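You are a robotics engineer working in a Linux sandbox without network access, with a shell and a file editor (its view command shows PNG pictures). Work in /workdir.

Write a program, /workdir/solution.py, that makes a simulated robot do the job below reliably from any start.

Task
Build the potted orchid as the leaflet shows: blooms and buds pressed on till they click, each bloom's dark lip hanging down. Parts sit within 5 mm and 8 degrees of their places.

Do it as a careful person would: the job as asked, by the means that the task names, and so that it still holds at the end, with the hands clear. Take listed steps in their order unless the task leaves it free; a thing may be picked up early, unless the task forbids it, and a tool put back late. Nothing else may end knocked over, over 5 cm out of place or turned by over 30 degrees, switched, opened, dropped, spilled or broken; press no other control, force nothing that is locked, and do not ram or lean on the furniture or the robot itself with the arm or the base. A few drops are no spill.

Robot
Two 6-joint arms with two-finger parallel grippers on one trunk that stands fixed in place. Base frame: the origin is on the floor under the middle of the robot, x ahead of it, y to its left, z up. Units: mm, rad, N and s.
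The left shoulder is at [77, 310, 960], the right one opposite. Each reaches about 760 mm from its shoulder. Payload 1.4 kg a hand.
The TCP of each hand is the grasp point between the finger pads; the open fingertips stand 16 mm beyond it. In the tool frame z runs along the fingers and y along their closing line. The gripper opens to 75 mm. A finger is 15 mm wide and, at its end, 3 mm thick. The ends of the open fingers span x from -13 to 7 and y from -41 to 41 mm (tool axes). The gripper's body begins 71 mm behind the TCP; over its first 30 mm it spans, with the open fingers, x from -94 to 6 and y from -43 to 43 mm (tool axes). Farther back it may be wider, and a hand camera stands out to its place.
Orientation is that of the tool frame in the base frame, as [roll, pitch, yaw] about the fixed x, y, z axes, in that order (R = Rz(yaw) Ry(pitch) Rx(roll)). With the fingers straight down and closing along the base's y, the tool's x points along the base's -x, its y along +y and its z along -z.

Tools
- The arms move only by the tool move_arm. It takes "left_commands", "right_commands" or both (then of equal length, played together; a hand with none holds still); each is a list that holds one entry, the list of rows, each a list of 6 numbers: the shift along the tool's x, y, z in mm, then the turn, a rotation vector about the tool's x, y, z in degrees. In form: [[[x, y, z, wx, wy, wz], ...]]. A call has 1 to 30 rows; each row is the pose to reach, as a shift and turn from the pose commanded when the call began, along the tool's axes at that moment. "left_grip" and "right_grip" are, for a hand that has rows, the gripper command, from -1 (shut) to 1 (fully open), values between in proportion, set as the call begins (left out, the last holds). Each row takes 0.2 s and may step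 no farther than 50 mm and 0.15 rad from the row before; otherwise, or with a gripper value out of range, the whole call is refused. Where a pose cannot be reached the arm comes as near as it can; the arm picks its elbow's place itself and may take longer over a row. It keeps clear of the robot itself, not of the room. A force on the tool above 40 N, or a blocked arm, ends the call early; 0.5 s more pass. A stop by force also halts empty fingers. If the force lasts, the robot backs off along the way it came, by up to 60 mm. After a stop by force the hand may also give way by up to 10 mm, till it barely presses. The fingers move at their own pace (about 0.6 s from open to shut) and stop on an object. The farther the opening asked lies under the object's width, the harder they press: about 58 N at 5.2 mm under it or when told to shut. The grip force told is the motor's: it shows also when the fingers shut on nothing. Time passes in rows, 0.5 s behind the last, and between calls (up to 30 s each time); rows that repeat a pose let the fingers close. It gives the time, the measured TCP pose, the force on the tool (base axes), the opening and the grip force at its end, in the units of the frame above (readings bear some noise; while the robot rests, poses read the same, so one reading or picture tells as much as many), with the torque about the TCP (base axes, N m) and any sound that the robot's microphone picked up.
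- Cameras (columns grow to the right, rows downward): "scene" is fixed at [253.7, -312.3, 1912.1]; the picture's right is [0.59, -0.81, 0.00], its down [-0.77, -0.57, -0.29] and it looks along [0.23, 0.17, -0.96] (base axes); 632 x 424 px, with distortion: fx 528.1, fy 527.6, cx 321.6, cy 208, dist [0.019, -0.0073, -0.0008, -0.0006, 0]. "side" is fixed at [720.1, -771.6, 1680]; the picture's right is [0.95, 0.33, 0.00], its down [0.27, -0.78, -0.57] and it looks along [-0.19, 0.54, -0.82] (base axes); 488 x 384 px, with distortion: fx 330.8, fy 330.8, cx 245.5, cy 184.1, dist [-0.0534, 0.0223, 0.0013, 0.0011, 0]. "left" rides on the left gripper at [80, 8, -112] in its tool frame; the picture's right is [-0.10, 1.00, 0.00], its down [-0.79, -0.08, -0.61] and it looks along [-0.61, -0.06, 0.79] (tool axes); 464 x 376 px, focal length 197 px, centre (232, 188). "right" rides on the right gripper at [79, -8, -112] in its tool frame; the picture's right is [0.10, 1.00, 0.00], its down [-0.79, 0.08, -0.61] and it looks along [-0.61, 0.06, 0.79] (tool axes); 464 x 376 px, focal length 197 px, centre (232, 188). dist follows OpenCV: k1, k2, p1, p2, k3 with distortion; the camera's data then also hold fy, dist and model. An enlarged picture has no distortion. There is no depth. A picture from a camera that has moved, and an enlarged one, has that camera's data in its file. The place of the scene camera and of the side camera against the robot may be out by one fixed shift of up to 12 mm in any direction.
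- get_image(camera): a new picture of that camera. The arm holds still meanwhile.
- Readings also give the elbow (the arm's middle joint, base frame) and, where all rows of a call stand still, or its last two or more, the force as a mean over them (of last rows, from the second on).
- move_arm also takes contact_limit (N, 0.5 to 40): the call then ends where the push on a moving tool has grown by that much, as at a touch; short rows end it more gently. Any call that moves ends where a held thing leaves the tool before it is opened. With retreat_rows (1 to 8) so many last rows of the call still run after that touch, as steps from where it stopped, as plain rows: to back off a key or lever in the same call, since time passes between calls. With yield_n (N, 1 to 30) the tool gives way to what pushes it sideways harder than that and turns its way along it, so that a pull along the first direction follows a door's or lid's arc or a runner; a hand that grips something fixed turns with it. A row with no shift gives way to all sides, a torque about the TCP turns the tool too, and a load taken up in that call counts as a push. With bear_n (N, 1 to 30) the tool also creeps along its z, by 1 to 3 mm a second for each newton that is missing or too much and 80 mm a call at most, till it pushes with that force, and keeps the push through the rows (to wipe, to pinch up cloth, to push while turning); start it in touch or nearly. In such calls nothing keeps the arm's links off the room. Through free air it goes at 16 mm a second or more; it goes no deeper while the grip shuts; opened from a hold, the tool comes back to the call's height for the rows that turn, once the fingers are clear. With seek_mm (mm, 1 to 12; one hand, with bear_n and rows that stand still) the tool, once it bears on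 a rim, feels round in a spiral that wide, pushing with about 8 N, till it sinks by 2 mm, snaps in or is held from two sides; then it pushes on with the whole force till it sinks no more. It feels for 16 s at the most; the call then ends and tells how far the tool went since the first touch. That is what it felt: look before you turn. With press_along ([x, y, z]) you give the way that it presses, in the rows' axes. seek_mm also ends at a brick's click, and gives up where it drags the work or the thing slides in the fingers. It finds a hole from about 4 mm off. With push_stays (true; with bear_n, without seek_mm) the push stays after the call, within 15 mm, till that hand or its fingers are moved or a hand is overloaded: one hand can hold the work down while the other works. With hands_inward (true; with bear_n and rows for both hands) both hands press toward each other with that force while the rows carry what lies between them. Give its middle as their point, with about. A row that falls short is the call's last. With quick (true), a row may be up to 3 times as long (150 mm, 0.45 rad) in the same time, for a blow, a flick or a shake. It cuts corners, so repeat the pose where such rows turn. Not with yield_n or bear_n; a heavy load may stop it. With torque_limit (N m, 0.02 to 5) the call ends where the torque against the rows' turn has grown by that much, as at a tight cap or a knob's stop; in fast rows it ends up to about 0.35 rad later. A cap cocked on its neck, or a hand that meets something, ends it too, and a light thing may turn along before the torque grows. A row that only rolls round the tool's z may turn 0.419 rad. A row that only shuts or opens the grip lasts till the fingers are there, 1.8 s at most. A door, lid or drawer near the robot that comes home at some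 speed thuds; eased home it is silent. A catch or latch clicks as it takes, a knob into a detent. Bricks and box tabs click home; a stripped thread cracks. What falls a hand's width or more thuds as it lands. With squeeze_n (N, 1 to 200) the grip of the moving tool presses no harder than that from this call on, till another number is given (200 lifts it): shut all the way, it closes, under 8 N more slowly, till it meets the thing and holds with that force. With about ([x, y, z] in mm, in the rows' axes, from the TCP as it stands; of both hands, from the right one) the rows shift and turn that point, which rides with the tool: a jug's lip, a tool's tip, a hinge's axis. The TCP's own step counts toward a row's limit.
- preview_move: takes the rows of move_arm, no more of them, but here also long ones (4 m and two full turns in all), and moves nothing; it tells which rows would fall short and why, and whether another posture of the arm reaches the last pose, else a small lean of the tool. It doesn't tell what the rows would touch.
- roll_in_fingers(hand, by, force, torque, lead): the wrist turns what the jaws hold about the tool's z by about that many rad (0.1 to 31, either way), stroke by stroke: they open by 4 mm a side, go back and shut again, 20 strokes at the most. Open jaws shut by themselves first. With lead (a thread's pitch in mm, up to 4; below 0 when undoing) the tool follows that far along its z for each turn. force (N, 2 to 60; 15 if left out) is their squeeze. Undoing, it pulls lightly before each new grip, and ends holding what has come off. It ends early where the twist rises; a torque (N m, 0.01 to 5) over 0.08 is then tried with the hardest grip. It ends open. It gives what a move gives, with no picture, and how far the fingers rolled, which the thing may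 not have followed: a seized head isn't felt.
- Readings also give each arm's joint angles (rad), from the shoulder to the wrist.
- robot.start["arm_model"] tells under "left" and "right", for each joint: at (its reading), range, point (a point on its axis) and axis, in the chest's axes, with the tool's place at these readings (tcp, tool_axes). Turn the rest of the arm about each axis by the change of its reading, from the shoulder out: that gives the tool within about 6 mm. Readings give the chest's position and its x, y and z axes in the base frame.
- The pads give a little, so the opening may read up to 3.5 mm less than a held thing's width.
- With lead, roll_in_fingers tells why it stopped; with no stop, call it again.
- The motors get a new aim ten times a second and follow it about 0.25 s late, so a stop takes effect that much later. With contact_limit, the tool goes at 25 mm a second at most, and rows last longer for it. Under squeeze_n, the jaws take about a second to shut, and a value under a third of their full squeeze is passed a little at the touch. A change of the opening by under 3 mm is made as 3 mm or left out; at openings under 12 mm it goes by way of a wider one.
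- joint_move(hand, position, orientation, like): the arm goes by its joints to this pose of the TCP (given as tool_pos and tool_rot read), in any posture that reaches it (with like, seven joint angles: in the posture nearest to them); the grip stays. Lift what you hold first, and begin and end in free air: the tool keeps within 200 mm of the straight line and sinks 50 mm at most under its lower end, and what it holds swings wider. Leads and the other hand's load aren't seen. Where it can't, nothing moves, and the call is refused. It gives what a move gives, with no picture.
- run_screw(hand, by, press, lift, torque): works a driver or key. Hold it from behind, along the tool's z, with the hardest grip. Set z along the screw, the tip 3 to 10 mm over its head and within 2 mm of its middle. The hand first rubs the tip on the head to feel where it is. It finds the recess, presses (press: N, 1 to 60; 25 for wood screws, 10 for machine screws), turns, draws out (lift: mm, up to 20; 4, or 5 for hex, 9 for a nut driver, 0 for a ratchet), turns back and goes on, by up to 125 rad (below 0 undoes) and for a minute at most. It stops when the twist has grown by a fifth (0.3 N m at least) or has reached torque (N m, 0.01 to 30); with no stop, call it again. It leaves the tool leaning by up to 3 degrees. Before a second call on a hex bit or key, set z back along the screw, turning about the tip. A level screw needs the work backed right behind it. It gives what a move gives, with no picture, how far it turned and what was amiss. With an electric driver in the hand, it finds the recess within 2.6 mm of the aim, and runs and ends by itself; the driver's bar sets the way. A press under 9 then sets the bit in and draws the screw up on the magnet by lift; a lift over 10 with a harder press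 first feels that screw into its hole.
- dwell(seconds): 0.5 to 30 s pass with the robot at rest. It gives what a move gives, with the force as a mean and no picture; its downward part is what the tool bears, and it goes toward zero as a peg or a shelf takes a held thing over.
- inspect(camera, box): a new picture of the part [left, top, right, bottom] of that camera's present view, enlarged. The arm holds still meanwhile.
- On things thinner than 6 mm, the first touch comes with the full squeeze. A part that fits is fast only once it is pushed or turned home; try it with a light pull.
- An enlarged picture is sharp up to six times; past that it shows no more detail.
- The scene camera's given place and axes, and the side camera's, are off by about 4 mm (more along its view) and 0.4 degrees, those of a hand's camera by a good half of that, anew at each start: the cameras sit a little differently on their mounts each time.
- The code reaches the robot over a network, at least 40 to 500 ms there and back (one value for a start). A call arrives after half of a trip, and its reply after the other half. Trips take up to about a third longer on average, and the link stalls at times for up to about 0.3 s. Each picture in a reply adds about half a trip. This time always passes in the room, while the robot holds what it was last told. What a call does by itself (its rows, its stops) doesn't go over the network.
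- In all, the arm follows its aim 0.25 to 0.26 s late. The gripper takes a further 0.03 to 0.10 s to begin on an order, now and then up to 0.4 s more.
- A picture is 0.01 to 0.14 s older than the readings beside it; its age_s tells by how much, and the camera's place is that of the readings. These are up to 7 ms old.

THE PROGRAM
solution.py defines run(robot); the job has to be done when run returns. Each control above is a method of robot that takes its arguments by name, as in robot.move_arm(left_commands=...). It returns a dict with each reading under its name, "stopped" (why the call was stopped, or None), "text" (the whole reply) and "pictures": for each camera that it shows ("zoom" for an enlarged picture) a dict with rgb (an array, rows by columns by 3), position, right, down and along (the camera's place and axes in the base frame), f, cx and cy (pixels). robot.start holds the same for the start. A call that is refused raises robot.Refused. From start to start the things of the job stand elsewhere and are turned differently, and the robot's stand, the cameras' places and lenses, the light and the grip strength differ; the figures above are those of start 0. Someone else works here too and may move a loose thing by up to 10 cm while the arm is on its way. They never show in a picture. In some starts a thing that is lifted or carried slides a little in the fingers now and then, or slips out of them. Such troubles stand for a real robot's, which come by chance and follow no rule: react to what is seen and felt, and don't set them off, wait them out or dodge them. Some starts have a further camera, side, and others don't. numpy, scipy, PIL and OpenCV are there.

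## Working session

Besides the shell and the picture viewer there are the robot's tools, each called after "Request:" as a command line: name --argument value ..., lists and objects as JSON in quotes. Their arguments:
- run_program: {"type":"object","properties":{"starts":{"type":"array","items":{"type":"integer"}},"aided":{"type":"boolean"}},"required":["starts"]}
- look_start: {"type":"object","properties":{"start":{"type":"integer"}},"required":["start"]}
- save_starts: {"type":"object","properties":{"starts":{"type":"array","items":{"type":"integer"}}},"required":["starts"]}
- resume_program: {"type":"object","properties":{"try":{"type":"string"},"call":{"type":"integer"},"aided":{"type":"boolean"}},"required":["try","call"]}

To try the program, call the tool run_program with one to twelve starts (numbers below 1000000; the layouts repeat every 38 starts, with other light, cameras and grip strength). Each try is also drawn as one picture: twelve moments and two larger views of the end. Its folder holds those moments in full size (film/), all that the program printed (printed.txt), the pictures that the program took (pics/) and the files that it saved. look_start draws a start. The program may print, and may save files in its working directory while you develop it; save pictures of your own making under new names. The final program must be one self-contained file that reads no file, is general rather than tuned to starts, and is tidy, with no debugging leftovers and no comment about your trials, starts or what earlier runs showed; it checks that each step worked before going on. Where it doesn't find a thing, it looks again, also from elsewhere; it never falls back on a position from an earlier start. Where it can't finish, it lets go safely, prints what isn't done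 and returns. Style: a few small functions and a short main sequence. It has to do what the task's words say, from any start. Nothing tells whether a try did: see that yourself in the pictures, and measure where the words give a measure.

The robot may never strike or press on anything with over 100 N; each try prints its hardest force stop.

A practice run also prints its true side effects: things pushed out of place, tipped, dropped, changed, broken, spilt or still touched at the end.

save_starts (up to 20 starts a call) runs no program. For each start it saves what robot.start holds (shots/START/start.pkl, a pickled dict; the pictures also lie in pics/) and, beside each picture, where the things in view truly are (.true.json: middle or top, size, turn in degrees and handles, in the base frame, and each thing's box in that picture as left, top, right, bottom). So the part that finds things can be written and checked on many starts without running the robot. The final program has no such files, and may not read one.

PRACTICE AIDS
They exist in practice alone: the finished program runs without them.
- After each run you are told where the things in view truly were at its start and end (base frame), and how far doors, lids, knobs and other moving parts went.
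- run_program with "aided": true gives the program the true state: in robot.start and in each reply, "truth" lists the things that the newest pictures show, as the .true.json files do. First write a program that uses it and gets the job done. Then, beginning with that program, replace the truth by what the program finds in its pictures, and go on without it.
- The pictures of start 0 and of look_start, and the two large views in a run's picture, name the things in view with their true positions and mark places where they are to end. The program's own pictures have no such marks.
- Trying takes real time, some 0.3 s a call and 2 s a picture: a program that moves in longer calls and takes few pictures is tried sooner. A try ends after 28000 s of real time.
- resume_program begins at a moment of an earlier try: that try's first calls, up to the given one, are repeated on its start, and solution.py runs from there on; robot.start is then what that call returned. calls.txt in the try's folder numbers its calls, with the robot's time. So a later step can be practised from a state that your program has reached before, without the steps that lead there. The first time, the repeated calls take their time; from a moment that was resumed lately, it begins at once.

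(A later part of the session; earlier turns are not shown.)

```bash
cd /workdir/dev/src; tail -12 b_models.py; head -5 c_vision.py; cat d_find.py g_cell.py
```

```text
         "short spike": stem_line(42.51, 244.48, [1.804, -2.034, 2.244, -0.04])}
PEGS = {"tall spike": [(-38.56, 114.23, 45), (-17.52, 163.92, 62), (-71.62, 157.88, 81), (-68.49, 211.59, 98),
                       (-114.44, 184.11, 115), (-138.1, 233.82, 133), (-177.3, 207.05, 0)],
        "short spike": [(42.12, 109.62, 50), (25.03, 160.72, 70), (77.72, 148.42, 90), (83.5, 201.95, 110),
                        (123.19, 165.83, 130), (160.46, 183.96, 0)]}
BLADES = {"long leaf": blade(-1.89, 116.35, [22.94, -101.31, 79.59, 36.9], [4.52, 11.04, 17.4, 19.87, 18.06, 12.53, 5.49, 1.36]),
          "short leaf": blade(-1.47, 76.44, [25.09, -105.57, 82.04, 35.29], [3.58, 10.09, 15.08, 16.95, 15.32, 10.43, 4.05, 0.2])}
MODELS = {
    "pot": pot_model(), "walls": Model(pot_walls()), "bloom": bloom_model(), "bud": bud_model(), "leaflet": leaflet_model(),
    **{name: leaf_model(*BLADES[name]) for name in BLADES},
    "rack": slab(249, 72, 17), "board": slab(259, 103, 8), "pad": slab(223, 138, 11),
    **{name: spike_model(STEMS[name], PEGS[name]) for name in STEMS}}


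# ---------------------------------------------------------------- fitting models to pictures

PIXEL_CENTRE = 0.5


# ---------------------------------------------------------------- finding the things on the table

def leaning(*degrees):
    return [np.array([-np.sin(a), 0, np.cos(a)]) for a in np.radians(degrees)]


RESTS = {  # the ways in which a thing can lie: which of its own directions is up
    "long leaf": leaning(3, 10, 18, 28) + [(0, 0.98, 0.18), (0, -0.98, 0.18), (0.21, 0, -0.98)],
    "short leaf": leaning(3, 12, 27, 42) + [(0.08, 0.99, 0.13), (0.08, -0.99, 0.13), (0.55, 0, -0.83)],
    "bloom": [Z, (0, 0.1, -1)] + [(0.57 * np.cos(a), 0.57 * np.sin(a), 0.82) for a in np.radians(range(30, 360, 60))],
    "bud": [(0.985, 0, 0.17), Z], "tall spike": [Z, -Z], "short spike": [Z, -Z]}
ANY_WAY = [(np.sqrt(1 - z * z) * np.cos(2.4 * i), np.sqrt(1 - z * z) * np.sin(2.4 * i), z) for i, z in enumerate(np.linspace(-0.98, 0.98, 50))]
LAID = {"long leaf": leaning(18)[0], "short leaf": leaning(27)[0], **{kind: RESTS[kind][0] for kind in ("bloom", "bud", *STEMS)}}
COUNTS = {"pot": 1, "rack": 1, "board": 2, "pad": 2, "bloom": 11, "bud": 2, "long leaf": 2, "short leaf": 2, "tall spike": 1, "short spike": 1}
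SEARCH = {  # for each colour: the least area of a patch (mm2), pixels per mm and step (degrees) of the search
    "soil": (2500, 0.5, 6), "wood": (3000, 0.25, 4), "petal": (250, 0.9, 15), "stem": (150, 0.4, 4), "leaf": (80, 0.5, 10), "bud": (80, 1.2, 20)}
FIXTURES, FLOWERS = ("rack", "board", "pad"), ("bloom", "bud")


class Thing:
    """Something with a pose. It moves with its parent, which is the part that it sits in or the arm that holds it."""

    def __init__(self, kind, local, parent=None):
        self.kind, self.model, self.local, self.parent, self.clicked = kind, MODELS[kind], local, parent, False

    @property
    def T(self):
        return self.parent.T @ self.local if self.parent else self.local

    @T.setter
    def T(self, T):
        self.local = inv(self.parent.T) @ T if self.parent else T

    def attach(self, parent):
        T, self.parent = self.T, parent
        self.T = T

    @property
    def loose(self):
        return self.kind in RESTS and self.parent is None

    @property
    def middle(self):
        return apply(self.T, self.model.middle)

    @property
    def skin(self):
        return apply(self.T, self.model.skin(self.model.spacing))


def level(up, yaw=0.0):
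    """The turn that brings a thing's own direction up to the vertical."""
    up = unit(up)
    return turn(Z, yaw) @ (turn(np.cross(up, Z), angle(up, Z)) if up[2] > -0.9999 else turn(Y, 180))


def ground(things, points, margin=0.0):
    """The height of the table, or of what lies flat on it, under points."""
    height = np.full(points.shape[:-1], TABLE)
    for thing in things:
        if thing.kind in FIXTURES:
            size, local = thing.model.vertices.max(0), apply(inv(thing.T), points)
            over = (np.abs(local[..., 0]) < size[0] + margin) & (np.abs(local[..., 1]) < size[1] + margin)
            height[over] = np.maximum(height[over], TABLE + size[2])
    return height


def settle(kind, T, things):
    """The pose lowered or raised until the thing rests on what is under it."""
    points = apply(T, MODELS[kind].vertices)
    if kind == "pot" or kind in FIXTURES:
        return shift(z=TABLE - T[2, 3]) @ T
    if "leaf" in kind and T[2, 2] > 0.995 and ground(things, T[None, :3, 3])[0] > TABLE + 14:
        return shift(z=TABLE + 3 - T[2, 3]) @ T
    if "leaf" in kind:
        points = points[points[:, 2] < points[:, 2].min() + 4]
        return shift(z=ground(things, points).min() - points[:, 2].min()) @ T
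    if "spike" in kind:
        return shift(z=ground(things, points).max() - points[:, 2].min()) @ T
    return shift(z=ground(things, T[None, :3, 3])[0] - points[:, 2].min()) @ T


def upright(T):
    """The pot's pose set straight on the table, with the soil over the same spot."""
    return frame(Z, T[:3, 0], (*apply(T, SOIL * Z)[:2], TABLE))


def along_sight(view, kind, T, things):
    """The resting pose that looks the same from this camera."""
    for _ in range(3):
        middle = apply(T, MODELS[kind].middle)
        T = shift(*view.at_height(view.project(middle), apply(settle(kind, T, things), MODELS[kind].middle)[2]) - middle) @ T
    return T


def guesses(view, kinds, point, reach, ups=None):
    """Poses near a point, resting or with other directions up, best first by how much of a colour their silhouettes explain."""
    colour = MODELS[kinds[0]].colours[0]
    density, step = SEARCH[colour][1:]
    radius = max(MODELS[k].radius for k in kinds) + 6
    wide, stencil = view.crop(point, radius + reach, density), view.crop(point, radius, density)
    evidence = np.where(wide.hidden, 0, 2 * wide.colour(colour) - 0.9).astype(np.float32)
    if colour == "wood":
        evidence[(evidence < 0) & ((np.ptp(wide.rgb, axis=2) > 0.2) | (wide.rgb.mean(2) > 1.4))] = 0
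    mark = {"soil": "slot", "petal": "lip"}.get(colour)
    marked = mark and np.where(wide.hidden, 0, 2 * wide.colour(mark) - 0.9).astype(np.float32)
    found = []
    for kind in kinds:
        model = MODELS[kind]
        for up in ups or RESTS.get(kind, [Z]):
            best = (-np.inf,)
            for yaw in range(0, 360 if kind in RESTS else 180, step):
                T = shift(*point) @ level(up, yaw) @ shift(*-model.middle)
                mask = stencil.paint(model, T, colour).astype(np.float32)
                score = cv2.matchTemplate(evidence, mask - 0.35 * (grow(mask, 2) - mask), cv2.TM_CCORR)
                if mark and up[2] > 0:
                    score += 4 * cv2.matchTemplate(marked, stencil.paint(model, T, mark).astype(np.float32), cv2.TM_CCORR)
                if score.max() > best[0]:
                    pixel = np.unravel_index(score.argmax(), score.shape)[::-1] + stencil.project(point)
                    best = (score.max(), kind, shift(*wide.at_height(pixel, point[2]) - point) @ T)
            found.append(best)
    return sorted(found, key=lambda guess: -guess[0])


def blobs(view, colour, table):
    """Where on the table a colour is seen: area, middle and radius of each patch (mm), largest first."""
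    mask = ((view.colour(colour) > 0.4) & ~view.hidden).astype(np.uint8)
    _, _, stats, centres = cv2.connectedComponentsWithStats(cv2.morphologyEx(mask, cv2.MORPH_CLOSE, np.ones((3, 3))))
    found = []
    for (x, y, w, h, area), centre in zip(stats[1:], centres[1:]):
        if area > 15 and view.ray(centre)[2] < -0.2:
            point = view.at_height((x + w / 2, y + h / 2), TABLE + (SOIL if colour == "soil" else 15))
            if inside(table, point) > (25 if colour == "wood" else -20):
                found.append((area / view.scale(point) ** 2, point, max(w, h) / 2 / view.scale(point)))
    return sorted(found, key=lambda blob: -blob[0])


def recognise(view, kinds, point, reach, things):
    """The thing of these kinds that lies near a point, and how well it matches (0 to 1)."""
    ranked, options = guesses(view, kinds, point, reach), []
    for score, kind, T in ranked[:3]:
        if score > max(0.7 * ranked[0][0], 0):
            model, T = MODELS[kind], along_sight(view, kind, T, things)
            part = view.crop(apply(T, model.middle), model.radius + 15, 1 if kind in FIXTURES else 3)
            tilt = 5 if kind in RESTS and kind not in STEMS else 0.1
            prior = leeway(T, (8, 8, tilt / 2), (tilt, tilt, 10), model.middle)
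            found, = fit([Estimate(model, T, prior, [part])], (8, 6, 4, 3, 3))
            odd = 0.85 if found.T[2, 2] < -0.5 else 1
            options.append((odd * (found.share + 0.2) * (1 + score / ranked[0][0]) / 2.4, Thing(kind, found.T)))
    return max(options, key=lambda option: option[0], default=(0, None))


def find_colour(view, colour, things, table):
    """Add the things of one colour that a view shows and that are still missing; they are then left out of the view."""
    tried = []
    while len(tried) < 8:
        kinds = [k for k, n in COUNTS.items() if MODELS[k].colours[0] == colour and sum(t.kind == k for t in things) < n]
        fresh = [(point, radius) for area, point, radius in blobs(view, colour, table)
                 if area > SEARCH[colour][0] and all(np.linalg.norm(point - p) > 3 for p in tried)]
        if not fresh or not kinds:
            return
        point, radius = fresh[0]
        size = max(MODELS[k].radius for k in kinds)
        match, thing = recognise(view, kinds, point, np.clip(max(radius - 0.4 * size, size - radius), 10, 250), things)
        if match > 0.55:
            things.append(thing)
            view.hide(thing.model, thing.T, 1.5 * view.scale(point))
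        else:
            tried.append(point)


def find_things(view, things, table):
    """Add what is missing from a list of things."""
    for thing in things:
        if thing.kind not in FIXTURES:
            view.hide(thing.model, thing.T, (15 if thing.kind == "leaflet" else 8 if thing.parent else 3) * view.scale(thing.middle))
    for colour in SEARCH:
        find_colour(view.copy() if colour == "wood" else view, colour, things, table)


def inside(table, points):
    """How far points lie inside the table's edges."""
    return np.minimum(points[..., :2] - table[0], table[1] - points[..., :2]).min(-1)


def find_table(view):
    """The table's corners (least and greatest x and y): a light top of known size that stands square to the robot."""
    xs, ys = np.arange(150.0, 800, 2), np.arange(-760.0, 760, 2)
    pixels = view.project(box(xs, ys, [TABLE])).reshape(len(xs), len(ys), 2)
    grey = np.ma.masked_invalid(np.log(sample(cv2.GaussianBlur(view.rgb.mean(2), (0, 0), 1.5), pixels, np.nan) + 0.05))
    rise = np.ma.median((grey[4:] - grey[:-4])[:150, 150:-150], axis=1).filled(0)
    row = np.flatnonzero(rise >= min(0.3, 0.8 * rise.max()))[-1] + 1
    across = np.abs(np.ma.median((grey[:, 4:] - grey[:, :-4])[row + 10:], axis=0).filled(0))
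    across = cv2.blur(across[None], (7, 1))[0]
    column = (across[:-TABLE_SIZE[1] // 2] + across[TABLE_SIZE[1] // 2:]).argmax() + 2
    return np.array([xs[row], ys[column]]) + [(0, 0), TABLE_SIZE]


def find_leaflet(view):
    """The leaflet's pose, by its fine print on a light ground."""
    part = view.crop(np.array([800, 0, 850.0]), 520, 0.9)
    grey = part.rgb.mean(2)
    paper = cv2.morphologyEx(grey, cv2.MORPH_CLOSE, np.ones((7, 7)))
    plain = np.ptp(part.rgb, axis=2) < 0.25 * paper
    ink = ((paper - grey > 0.1 * paper) & (paper > 0.7) & plain & ~part.hidden).astype(np.float32)
    printed = cv2.morphologyEx(ink, cv2.MORPH_CLOSE, np.ones((45, 45)))
    evidence = cv2.GaussianBlur(np.where(part.hidden, 0, 2 * printed - 0.6).astype(np.float32), (0, 0), 4)
    face = np.array([(0.504 * h, y, 0.864 * h) for h in np.linspace(14, 283, 11) for y in np.linspace(-196, 196, 15)])
    best = np.array([780, 0, 0.0])
    for spans in ((240, 260, 48), (30, 36, 8), (8, 8, 2)):
        trials = best + box(*[np.linspace(-s, s, 15) for s in spans])
        turned = face[:, 0] + 1j * face[:, 1]
        flat = turned * np.exp(1j * np.radians(trials[:, 2:])) + trials[:, :1] + 1j * trials[:, 1:2]
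        points = np.stack([flat.real, flat.imag, TABLE + face[:, 2] + 0 * flat.real], -1)
        best = trials[sample(evidence, part.project(points.reshape(-1, 3)).reshape(len(trials), -1, 2)).sum(1).argmax()]
    return Thing("leaflet", shift(best[0], best[1], TABLE) @ turn(Z, best[2]))


# ---------------------------------------------------------------- the robot among the things

PARKS = np.array([(-0.6, -0.9, 2.3, 1.1, 1.57, 0), (0.25, -0.9, 2.3, 1.1, 1.57, 0)])
DOWNWARD = np.array([turn(Z, yaw) @ turn(Y, -tilt) @ turn(Y, 180) @ turn(Z, roll)
                     for yaw in range(-120, 121, 15) for tilt in range(4, 110, 12) for roll in range(-90, 91, 30)])


class Cell:
    """Both arms, the cameras and what is known about the things."""

    def __init__(self, robot):
        self.robot, self.arms = robot, [Arm(robot, side) for side in SIDES]
        self.lenses = {name: robot.start["pictures"][name] for name in ("scene", *SIDES)}
        self.whites = {name: grey_of(picture["rgb"]) for name, picture in self.lenses.items()}
        self.scene, self.table, self.things = camera_of(self.lenses["scene"]), None, []
        self.seated, self.done, self.rng = {}, set(), np.random.default_rng(0)

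    def all(self, kind):
        return [thing for thing in self.things if thing.kind == kind]

    def loose(self, kind):
        return [thing for thing in self.all(kind) if thing.loose]

    def one(self, kind):
        if not self.all(kind):
            raise Trouble(f"the {kind} isn't in sight")
        return self.all(kind)[0]

    @property
    def pot(self):
        return self.one("pot")

    @property
    def plant(self):
        return [self.pot, *self.seated.values()]

    def forget(self, thing):
        """Give up a thing that isn't where it was, with all that sits on it."""
        for part in [t for t in self.things if t.parent is thing]:
            self.forget(part)
        self.things.remove(thing)
        self.seated = {seat: part for seat, part in self.seated.items() if part is not thing}
        self.done &= set(self.seated)

    def other(self, arm):
        return self.arms[arm is self.arms[0]]

    def space(self, without=(), more=(), **options):
        """The obstacles that no hand holds."""
        left_out = [arm.held for arm in self.arms] + list(without)
        return Space(self.table, [t for t in self.things if t not in left_out] + list(more), **options)

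    def around(self, arm, margin=0.0):
        """The obstacles for an arm, among them the other arm."""
        other = self.other(arm)
        return self.space(balls=other.balls(other.q, load=other.load)[0], margin=margin)

    def go(self, arm, q, margin=0.0, yields=True):
        """Travel to joint angles, around whatever is in the way; the other arm makes room if it may."""
        other = self.other(arm)
        yields = yields and not other.held
        if yields and Space(self.table, [], other.balls(other.q)[0]).clearance(arm.balls(q, load=arm.load), 60, False)[0] < 60:
            self.park(other)
        for overhang in 15, 300:
            space = self.around(arm, margin)
            out, back = way_out(arm, space, arm.q), way_out(arm, space, q)[::-1]
            route = find_route(arm, space, out[-1], back[0], overhang)
            if route is not None:
                arm.trim = np.zeros(6)
                return arm.follow(np.r_[out[1:], paced(route), back[1:]])
            if yields:
                self.park(other)
        raise Trouble(f"the {arm.side} arm has no free way")

    def park(self, arm, which=0):
        if travel(arm.q, PARKS[which]) > 80:
            self.go(arm, PARKS[which], yields=False)

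    def photo(self, arm, point, radius):
        """An enlarged view of a point's surroundings, from an arm's camera or else from the scene camera."""
        name = arm.side if arm else "scene"
        lens, c = self.lenses[name], apply(inv(arm.eye if arm else self.scene), point)
        size = np.array(lens["rgb"].shape[1::-1])
        half = size / 2 * np.clip(2 * radius * lens["f"] / max(c[2], 1) / size[1], 1 / 6, 1)
        centre = np.clip(c[:2] / max(c[2], 1) * lens["f"] + [lens["cx"], lens["cy"]], half, size - half)
        picture = self.robot.inspect(camera=name, box=np.round(np.r_[centre - half, centre + half]).astype(int).tolist())["pictures"]["zoom"]
        if arm:
            arm.read = arm.nominal.inverse(camera_of(picture) @ inv(arm.given_mount))[0][0]
        view = View(picture, self.whites[name], arm.eye if arm else self.scene)
        view.doubt = view.doubt * (1 if arm else 2)
        for each in self.arms:
            view.cover_balls(each.balls(each.q)[0] + [0, 0, 0, 0.7 if each is arm else 3])
        if arm:
            view.hide(PALM, arm.T)
        return view

    def masked(self, view, thing):
        """A view with what other things hide of a thing left out."""
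        view = view.copy()
        if thing.kind == "pot":
            view.cover(apply(thing.T, MODELS["walls"].skin(2)), 2)
        for other in self.things:
            near = np.linalg.norm(np.cross(other.middle - thing.middle, unit(thing.middle - view.camera[:3, 3])))
            if other is not thing and other.kind not in ("leaflet", "pad", "board") and near < thing.model.radius + other.model.radius + 10:
                view.cover(other.skin, other.model.spacing)
        return view

    def estimates(self, things, views, poses=None):
        """First guesses of the poses of things; how far off each may be depends on what holds it."""
        found = []
        for thing, T in zip(things, poses or [thing.T for thing in things]):
            base, middle = found[0] if found and thing.parent is things[0] else None, thing.model.middle
            if base:
                prior = leeway(thing.local, (0.8, 0.8, 3), (3, 3, 6))
            elif thing.kind == "pot":
                T = upright(T)
                prior = leeway(T, (3, 3, 1.5), (0.1, 0.1, 2), SOIL * Z)
            elif isinstance(thing.parent, Arm):
                prior = leeway(thing.local, (3, 2, 3), (3, 6, 3), apply(inv(thing.local), 9 * Z))
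            elif thing.kind in STEMS and thing.parent:
                prior = leeway(T, 2.5, (1, 1, 4), STEMS[thing.kind][0])
            else:
                prior = leeway(T, 6, 7, middle)
            found.append(Estimate(thing.model, T, prior, [self.masked(view, thing) for view in views], base))
        return found

    def survey(self):
        """Look over the table with the scene camera, and add what isn't known yet."""
        height, width = self.lenses["scene"]["rgb"].shape[:2]
        boxes = [[round(k) for k in (i * width / 3, j * height / 3, (i + 1) * width / 3, (j + 1) * height / 3)] for j in range(3) for i in range(3)]
        view = View(mosaic([self.robot.inspect(camera="scene", box=b)["pictures"]["zoom"] for b in boxes]), self.whites["scene"], self.scene)
        for arm in self.arms:
            view.cover_balls(arm.balls(arm.q)[0] + [0, 0, 0, 8])
        if self.table is None:
            self.table, self.things = find_table(view), [find_leaflet(view)]
        find_things(view, self.things, self.table)
        for pot in self.all("pot"):
            if pot.T[0, 0] < 0:
                pot.T = pot.T @ turn(Z, 180)

    def viewpoints(self, arm, point, ahead, space, room=ROOM):
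        """Joint angles from which an arm has a point at that place in its tool frame, and the lines of sight."""
        poses = shift(*point) @ DOWNWARD @ shift(*-np.asarray(ahead, float))
        qs, margin = arm.kin.inverse(poses)
        poses, qs = poses[margin > 0.1], qs[margin > 0.1]
        free = space.room(arm, poses, arm.width, arm.load, room) >= room
        return qs[free], unit(point - (poses[free] @ arm.mount)[:, :3, 3])


def solve_calibration(cell, sightings, fingers, seen):
    """The arms' errors and the pot's pose that best explain the pictures of the pot and of the fingers."""
    own_spread = np.r_[np.full(6, 0.04), 0.002, np.full(3, 1.6), np.full(3, 0.005), np.full(3, 2.0), np.full(3, 0.002)]
    spread = np.r_[own_spread, own_spread, 10, 10, 4, 0.003, 0.003, 0.03, 1, 1, 0.3, 0.001, 0.001, 0.005]

    def adopt(p):
        for arm, own in zip(cell.arms, p[:38].reshape(2, 19)):
            arm.offsets, arm.backlash, arm.mount = own[:6], own[6], arm.given_mount @ untwist(own[7:13])
            arm.kin.range = arm.nominal.range + np.c_[own[:6].clip(0, None), own[:6].clip(None, 0)]
            foot = arm.kin.points[0]
            arm.kin.base = untwist(p[38:44]) @ shift(*foot) @ untwist(own[13:]) @ shift(*-foot)
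        cell.pot.T = seen @ untwist(p[44:])

    def misses(p):
        adopt(p * spread)
        terms = [p]
        for arm in cell.arms:
            qs = [read + arm.offsets + arm.backlash * way * np.eye(6)[0] for read, way, _, _ in sightings[arm.side]]
            for T, (_, _, M, root) in zip(arm.kin.chain(qs)[0] if qs else (), sightings[arm.side]):
                terms.append(root @ twist(inv(T @ arm.mount @ M) @ cell.pot.T))
            terms += [root @ twist(inv(arm.mount @ M)) for M, root in fingers[arm.side]]
        return np.concatenate(terms)

    adopt(least_squares(misses, np.zeros(len(spread)), loss="soft_l1", f_scale=3, max_nfev=12).x * spread)


def in_camera(estimate):
    """An estimate's pose in its one camera's frame, and the root of its information matrix."""
    return inv(estimate.views[0].camera) @ estimate.T, np.linalg.cholesky(inv(estimate.covariance)).T


def sight_pot(cell, arm, doubt):
    view, pot = cell.photo(arm, apply(cell.pot.T, SOIL * Z), 65 + doubt), cell.pot
    view.doubt = np.array([0.5, 0.5, 0.5, 0.0015, 0.0015, 0.0015])
    view = cell.masked(view, pot)
    T = slide(view, pot.model, pot.T, doubt, np.arange(-3, 4) * doubt / 30)
    found, = fit([Estimate(pot.model, T, leeway(T, 25, 6, SOIL * Z), [view])], (20, 14, 10, 6, 4, 3, 3))
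    return [(arm.read, arm.way, *in_camera(found))] if found.share > 0.6 else []


def sight_fingers(cell, arm):
    """Pictures of an arm's own fingertips against a bare part of the table."""
    spots = box(cell.table[0, 0] + np.arange(100, 500, 40), np.linspace(cell.table[0, 1] + 70, cell.table[1, 1] - 70, 26), [TABLE])
    taken = cKDTree(np.concatenate([t.model.skin(12) @ t.T[:3, :3].T + t.T[:3, 3] for t in cell.things])[:, :2]).query(spots[:, :2])[0]
    for spot in spots[np.argsort(0.1 * np.linalg.norm(spots - arm.kin.points[0], axis=1) - np.minimum(taken, 120))]:
        qs, _ = cell.viewpoints(arm, spot, -arm.mount[:3, 3] * 1.2, cell.around(arm), 40)
        if len(qs):
            cell.go(arm, qs[travel(qs, arm.q).argmin()])
            break
    found = []
    for width in (60, 25):
        arm.grip(width)
        view = cell.photo(arm, apply(arm.T, -5 * Z), 0.45 * width + 15)
        view.rgb, view.doubt = view.rgb / np.percentile(view.rgb, 90, axis=(0, 1)).astype(np.float32), view.doubt / 4
        view.depth[:] = FAR
        estimate, = fit([Estimate(gripper_model(arm.width), arm.T, leeway(arm.T, 4, 1), [view])], (24, 16, 10, 6, 4, 3))
        found += [in_camera(estimate)] if estimate.share > 0.6 else []
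    return found


def calibrate(cell):
    """Find how far the arms and cameras are off their readings, by looking at the pot from many postures."""
    sightings, fingers, seen = {side: [] for side in SIDES}, {side: [] for side in SIDES}, cell.pot.T
    for arm in cell.arms:
        visited = [PARKS[0]]
        for i in range(14):
            known = len(sightings[arm.side])
            margin, ahead = (45, 240) if known < 3 else (15, (110, 200)[i % 2])
            qs, sights = cell.viewpoints(arm, apply(cell.pot.T, SOIL * Z), (15, 0, ahead), cell.around(arm, margin))
            qs = qs[sights[:, 2] < -0.55]
            if known < 8 and len(qs):
                novelty = np.linalg.norm((qs[:, None] - visited) * [3, 1.5, 1.5, 1.5, 1.5, 0.7], axis=2).min(1)
                visited.append(qs[novelty.argmax() if known else np.abs(qs[:, 3:] - [0, 1.57, 0]).sum(1).argmin()])
                with contextlib.suppress(Trouble):
                    cell.go(arm, visited[-1], margin)
                    sightings[arm.side] += sight_pot(cell, arm, 70 if known < 2 else 40 if known < 4 else 12)
                    solve_calibration(cell, sightings, fingers, seen)
        if len(sightings[arm.side]) < 6:
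            raise Trouble(f"the {arm.side} camera doesn't find the pot")
        fingers[arm.side] = sight_fingers(cell, arm)
        solve_calibration(cell, sightings, fingers, seen)
        cell.park(arm)
    error = (cell.pot.T - seen)[:2, 3]
    cell.scene, cell.table = shift(*error) @ cell.scene, cell.table + error
    for thing in cell.things:
        if thing is not cell.pot:
            thing.T = shift(*error) @ thing.T
```

```bash
cd /workdir/dev/src; cat i_look.py k_main.py
```

```text
# ---------------------------------------------------------------- looking closely

SURE, SEEN = 0.7, 0.42  # shares of a thing's outline that a picture has to bear out
STAND_OFF = 70.0
PIVOTS = (Y, -15), (Y, 15), (Y, -32), (Y, 32), (X, -20), (X, 20)  # ways in which a thing may have turned between the pads


def coarse(view, factor):
    small = copy.copy(view)
    size = (view.shape[1] // factor, view.shape[0] // factor)
    whole = np.s_[:size[1] * factor, :size[0] * factor]
    small.rgb = cv2.resize(view.rgb[whole], size, interpolation=cv2.INTER_AREA)
    small.depth = cv2.resize(view.depth[whole], size, interpolation=cv2.INTER_NEAREST)
    small.f, small.centre, small.shape = view.f / factor, (view.centre + 0.5) / factor - 0.5, size[::-1]
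    small.maps, small.blur = {}, 0.5
    return small


def refine(estimates):
    """Fit from coarse to fine."""
    sharp = [e.views for e in estimates]
    for e in estimates:
        e.views = [coarse(view, int(np.clip(round(view.scale(apply(e.T, e.model.middle)) / 1.6), 1, 6))) for view in e.views]
    fit(estimates, (10, 7, 4))
    moved = [view.camera for view in estimates[0].views]
    for e, views in zip(estimates, sharp):
        e.views = views
    return fit(estimates, (8, 5, 4, 3), moved)


def other_guesses(cell, view, thing):
    """Poses worth trying for a thing that isn't quite where it was expected."""
    T = slide(view, thing.model, thing.T, 25)
    rolled = [T @ turn(Z, roll) for roll in range(30, 360, 30) if thing.kind == "bloom"]
    if isinstance(thing.parent, Arm):
        return [T] + rolled + [slide(view, thing.model, thing.parent.T @ pivoted(*pivot) @ thing.local, 18) for pivot in PIVOTS]
    if thing.kind in STEMS and thing.parent:
        outward = np.sign(STEMS[thing.kind][-1, 0])
        return [T] + [thing.T @ turn(Y, outward * yaw) @ turn(X, -tilt) for yaw, tilt in ((3.5, 0), (-3.5, 0), (1, 2), (-1, -2), (4, 3))]
    if not thing.loose:
        return [T] + rolled
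    slid = apply(T, thing.model.middle)
    resting = guesses(view, [thing.kind], thing.middle, 30)[:4] if thing.kind not in STEMS else []
    return ([shift(*view.at_height(view.project(slid), thing.middle[2]) - slid) @ T]
            + [along_sight(view, kind, U, cell.things) for _, kind, U in resting])


def locate(cell, things, views):
    """Set the poses of things, bases first, from some views; tell whether they show them. The pot may be hidden by what sits in it."""
    found = refine(cell.estimates(things, views))
    if min(e.share for e in found) < SURE:
        starts = []
        for thing, first in zip(things, found):
            poses = other_guesses(cell, cell.masked(views[0], thing), thing) if first.share < SURE else []
            others = [refine(cell.estimates([thing], views, [T]))[0] for T in poses]
            starts.append(max([first] + others, key=lambda e: e.share + 0.08 * (e is first)))
        if starts != found:
            found = refine(cell.estimates(things, views, [e.T for e in starts]))
    for thing, e in zip(things, found):
        if e.share > SEEN:
            thing.T = e.T
    return all(e.share > SEEN or thing.kind == "pot" and len(things) > 1 for thing, e in zip(things, found))


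def close_views(cell, arms, point, radius):
    """Views that show things as the first arm has to reach them; a second camera tells how they lie to each other."""
    views = [cell.photo(arm, point, radius) for arm in arms]
    for view, doubt in zip(views, (0.2, 2)):
        view.doubt = view.doubt * doubt
    return views


def look(cell, arms, things, point, radius):
    return locate(cell, things, close_views(cell, arms, point, radius))


def patches(cell, view, kind):
    """A view without the known things that look like a kind, and points on the lines of sight to what is left of its colour."""
    view, colour = view.copy(), MODELS[kind].colours[0]
    for thing in cell.things:
        if thing.kind in ("bloom", "leaflet") or thing.kind in RESTS and kind != "bloom":
            view.hide(thing.model, thing.T, 4 * view.scale(thing.middle))
    return view, [point for area, point, _ in blobs(view, colour, cell.table)[:4] if area > SEARCH[colour][0] / 2]


def find_stray(cell, kind, views):
    """Add a thing that two views show where none is known, however it lies. Return it, if there is one."""
    (first, ones), (second, others) = (patches(cell, view, kind) for view in views)
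    eyes, radius = [view.camera[:3, 3] for view in views], MODELS[kind].radius
    for one, other in itertools.product(ones, others):
        rays = unit([one - eyes[0], eyes[1] - other])
        lengths, miss = np.linalg.lstsq(rays.T, eyes[1] - eyes[0], rcond=None)[:2]
        thing = Thing(kind, shift(*eyes[0] + lengths[0] * rays[0] - MODELS[kind].middle))
        if miss.sum() < (radius / 2 + 3) ** 2 and -radius / 2 < thing.middle[2] - TABLE < 250:
            poses = [T for view in (first, second) for _, _, T in guesses(view, [kind], thing.middle, radius / 2 + 5, ANY_WAY)[:6]]
            found = max((refine(cell.estimates([thing], views, [T]))[0] for T in poses), key=lambda e: e.share)
            thing.T, alike = found.T, [t for t in cell.things if t.model.colours == thing.model.colours]
            if found.share > 0.48 and all(np.linalg.norm(t.middle - thing.middle) > radius / 2 for t in alike):
                cell.things.append(thing)
                return thing
    return None


def examine(cell, arm, thing, P):
    """Locate a loose thing from aside and then from short of the tool pose P. Return it as it is found, if it is there."""
    space, last = cell.space(), P @ shift(-8, 0, -STAND_OFF)
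    focus = apply(P, 9 * Z) if thing.kind in STEMS else thing.middle
    qs, sights = cell.viewpoints(arm, focus, (15, 0, 110), space)
    if not len(qs):
        raise Trouble(f"the {arm.side} camera can't get near a {thing.kind}")
    if space.room(arm, last[None], arm.width)[0] > 10:
        end, sight = arm.joints(last), unit(focus - (last @ arm.mount)[:3, 3])
    else:
        k = (travel(qs, arm.joints(P)) + 1000 * (sights[:, 2] > -0.6)).argmin()
        end, sight = qs[k], sights[k]
    cost = 0.3 * travel(qs, arm.q) + travel(qs, end) + 3000 * np.maximum(sights @ sight - 0.83, 0) + 2000 * np.maximum(sights[:, 2] + 0.6, 0)
    views = []
    for q in qs[cost.argmin()], end:
        cell.go(arm, q)
        views.insert(0, cell.photo(arm, focus, min(thing.model.radius + 18, 85)))
    if not locate(cell, [thing], views):
        cell.forget(thing)
        thing = find_stray(cell, thing.kind, views)
    return thing


def visible(eyes, points, balls):
    """The share of the points that each eye sees past the balls."""
    rays = eyes[:, None] - points
    offsets = balls[:, :3] - points[:, None]
    along = np.einsum("epk,pbk->epb", unit(rays), offsets)
    blocked = (along > 6) & (along < np.linalg.norm(rays, axis=2)[..., None]) & (np.sum(offsets ** 2, 2) - along ** 2 < (balls[:, 3] + 1) ** 2)
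    return 1 - blocked.any(2).mean(1)


def watch(cell, arm, points, axis, slant, elsewhere=False):
    """Bring a camera to where it sees some points past the other hand, at about that cosine to an axis. Tell if it got there."""
    worker, focus = cell.other(arm), points.mean(0)
    near = [t for t in cell.plant if np.linalg.norm(t.middle - focus) < t.model.radius + 80]
    balls = np.concatenate([worker.balls(worker.q)[0]] + [thing_balls(t.model, t.T, 2.5) for t in near])
    greens = np.concatenate([thing_balls(t.model, t.T, 3) for t in cell.plant if t.kind != "bloom"])
    moves = [0 * Z, -35 * axis, -30 * axis - BACK_OFF * worker.T[:3, 2]] if worker.held else [0 * Z]
    space, options = cell.space(balls=np.concatenate([worker.balls(worker.q, load=worker.load)[0] + [*move, 0] for move in moves]), berth=18), []
    for ahead in (90, 170, 280):
        qs, sights = cell.viewpoints(arm, focus, (15, 0, ahead), space, 20)
        steep, alike, same = (np.abs(sights @ unit(v)) for v in (axis, focus - worker.eye[:3, 3], focus - arm.eye[:3, 3]))
        askew = 1 - (unit(sights - np.outer(sights @ axis, axis)) @ worker.T[:3, 1]) ** 2
        moved = 2 * same ** 8 if elsewhere else travel(qs, arm.q) / 1500
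        options += zip(ahead / 250 + 3 * (steep - slant) ** 2 + alike ** 4 + askew ** 2 * bool(worker.held) + moved, qs)
    options = sorted(options, key=lambda option: option[0])[:240]
    if not options:
        return False
    cost, qs = (np.array(v) for v in zip(*options))
    eyes = (arm.kin.chain(qs)[0] @ arm.mount)[:, :3, 3]
    for weight, places, obstacles in (4, eyes, balls), (1.5, 3 * focus - 2 * eyes, greens):
        cost -= weight * np.concatenate([visible(part, points, obstacles) for part in np.array_split(places, len(eyes) // 20 + 1)])
    for q in qs[np.argsort(cost)[:12:5]]:
        with contextlib.suppress(Trouble):
            cell.go(arm, q, yields=False)
            return True
    return False


def search(cell):
    """Fold the arms back and find anew what lies on the table. What isn't seen is taken to lie where it was."""
    unseen = None
    for which in range(len(PARKS)):
        for arm in cell.arms:
            cell.park(arm, which)
        if unseen is None:
            unseen = [t for t in cell.things if t.loose or t.kind == "pot" and not cell.seated]
            cell.things = [t for t in cell.things if t not in unseen]
        cell.survey()
        if all(len(cell.all(kind)) == n for kind, n in COUNTS.items() if not unseen or kind not in FIXTURES):
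            break
    for thing in unseen:
        alike = cell.all(thing.kind)
        if len(alike) < COUNTS[thing.kind] and all(np.linalg.norm(t.middle - thing.middle) > 30 for t in alike):
            cell.things.append(thing)


def look_down(cell, spot, shunned=Z):
    """A wide view of a spot on the table, from above but not along a shunned line of sight; None if no camera gets there."""
    arm = cell.arms[int(spot[1] < 0)]
    qs, sights = cell.viewpoints(arm, spot, (70, 0, 230), cell.space(), 30)
    if not len(qs):
        return None
    cost = sights[:, 2] + 5 * np.maximum(sights @ shunned - 0.87, 0) + travel(qs, arm.q) / 5000 + cell.rng.random(len(qs)) / 5
    cell.go(arm, qs[cost.argmin()])
    return cell.photo(arm, spot, 130)


def sweep(cell, kind):
    """Look over the table with the hands' cameras, from the pot outward, until loose things of a kind turn up."""
    spots = box(cell.table[0, 0] + np.array([80, 250, 420]), np.linspace(cell.table[0, 1] + 90, cell.table[1, 1] - 90, 7), [TABLE])
    for view in filter(None, (look_down(cell, spot) for spot in spots[np.argsort(np.linalg.norm(spots - cell.pot.middle, axis=1))])):
        find_things(view.copy(), cell.things, cell.table)
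        for point in patches(cell, view, kind)[1][:2]:
            if not cell.loose(kind) and (second := look_down(cell, point, unit(point - view.camera[:3, 3]))):
                find_stray(cell, kind, [second, view])
        if cell.loose(kind):
            return cell.loose(kind)
    raise Trouble(f"no {kind} is left on the table")


# ---------------------------------------------------------------- the job

def prepare(cell):
    for arm in cell.arms:
        arm.follow(paced([arm.q, PARKS[0]]))
    search(cell)


def make_room(cell):
    clear_away(cell, cell.pot.T, np.zeros((0, 3)))


def askew(seat, along, degrees):
    return degrees > 7.5 or along > 3.5 and seat.base == "pot"


def build_step(cell, seat):
    """Put a part into its seat, and see to it till it is home and straight."""
    arms = [] if seat in cell.seated else put_in(cell, bring(cell, seat), seat)
    for effort in range(5):
        thing, offset = cell.seated[seat], check_seat(cell, arms, seat)
        if offset is None and not thing.clicked:
            cell.forget(thing)
            raise Trouble(f"the {seat.kind} isn't in its seat")
        if offset and askew(seat, *offset):
            arms = regrip(cell, seat)
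        elif seat.base != "pot" and not thing.clicked and (effort < 2 or offset[0] > 1.2):
            arms = pinch(cell, seat, thing, effort)
        else:
            cell.done.add(seat)
            return
    raise Trouble(f"the {seat.kind} doesn't sit right")


def build(cell):
    """Do the steps that are still open, in the leaflet's order. Of the long leaves, the one toward the table's middle comes first."""
    for seat in (SEATS[1::-1] if cell.pot.T[1, 3] > 0 else SEATS[:2]) + SEATS[2:]:
        if seat not in cell.done and any(part.kind == seat.base for part in cell.plant):
            attempt(cell, build_step, seat)


def review(cell):
    """Look at every part once more; one that has shifted since it was put in counts as not done."""
    for seat in [seat for seat in SEATS if seat in cell.done]:
        offset = check_seat(cell, [], seat)
        if offset and askew(seat, *offset):
            cell.done.remove(seat)


def free_hands(cell):
    """Fold back the empty arms, and lay down what the others hold."""
    for arm in sorted(cell.arms, key=lambda arm: arm.held is not None):
        with contextlib.suppress(Trouble):
            if arm.held:
                check_hold(cell, arm)
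                lay_down(cell, arm, find_spare_place(cell, arm))
            cell.park(arm)
    if any(arm.held for arm in cell.arms):
        raise Trouble("a hand finds no way to lay down what it holds")


def withdraw(cell):
    free_hands(cell)
    for arm in cell.arms:
        cell.park(arm)


def attempt(cell, step, *details, tries=6):
    """Do a step; if it goes wrong, see where things are now and start it afresh, another way. Tell whether it was done."""
    for arm in cell.arms:
        arm.setbacks, arm.tried = [], []
    for i in range(tries):
        try:
            if i or any(arm.held for arm in cell.arms):
                free_hands(cell)
                search(cell)
            step(cell, *details)
            return True
        except (Trouble, ValueError, cell.robot.Refused) as trouble:
            print(f"{step.__name__}: {trouble}")
            for arm in cell.arms:
                arm.setbacks.append(arm.q)
    return False


def run(robot):
    cell = Cell(robot)
    if attempt(cell, prepare) and attempt(cell, calibrate):
        attempt(cell, place_pot)
        attempt(cell, make_room, tries=2)
        build(cell)
        attempt(cell, review, tries=2)
        build(cell)
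    attempt(cell, withdraw)
    undone = [f"{seat.kind} on the {seat.base}" for seat in SEATS if seat not in cell.done]
    print("Not done: " + ", ".join(undone) if undone else "The orchid is built.")
```

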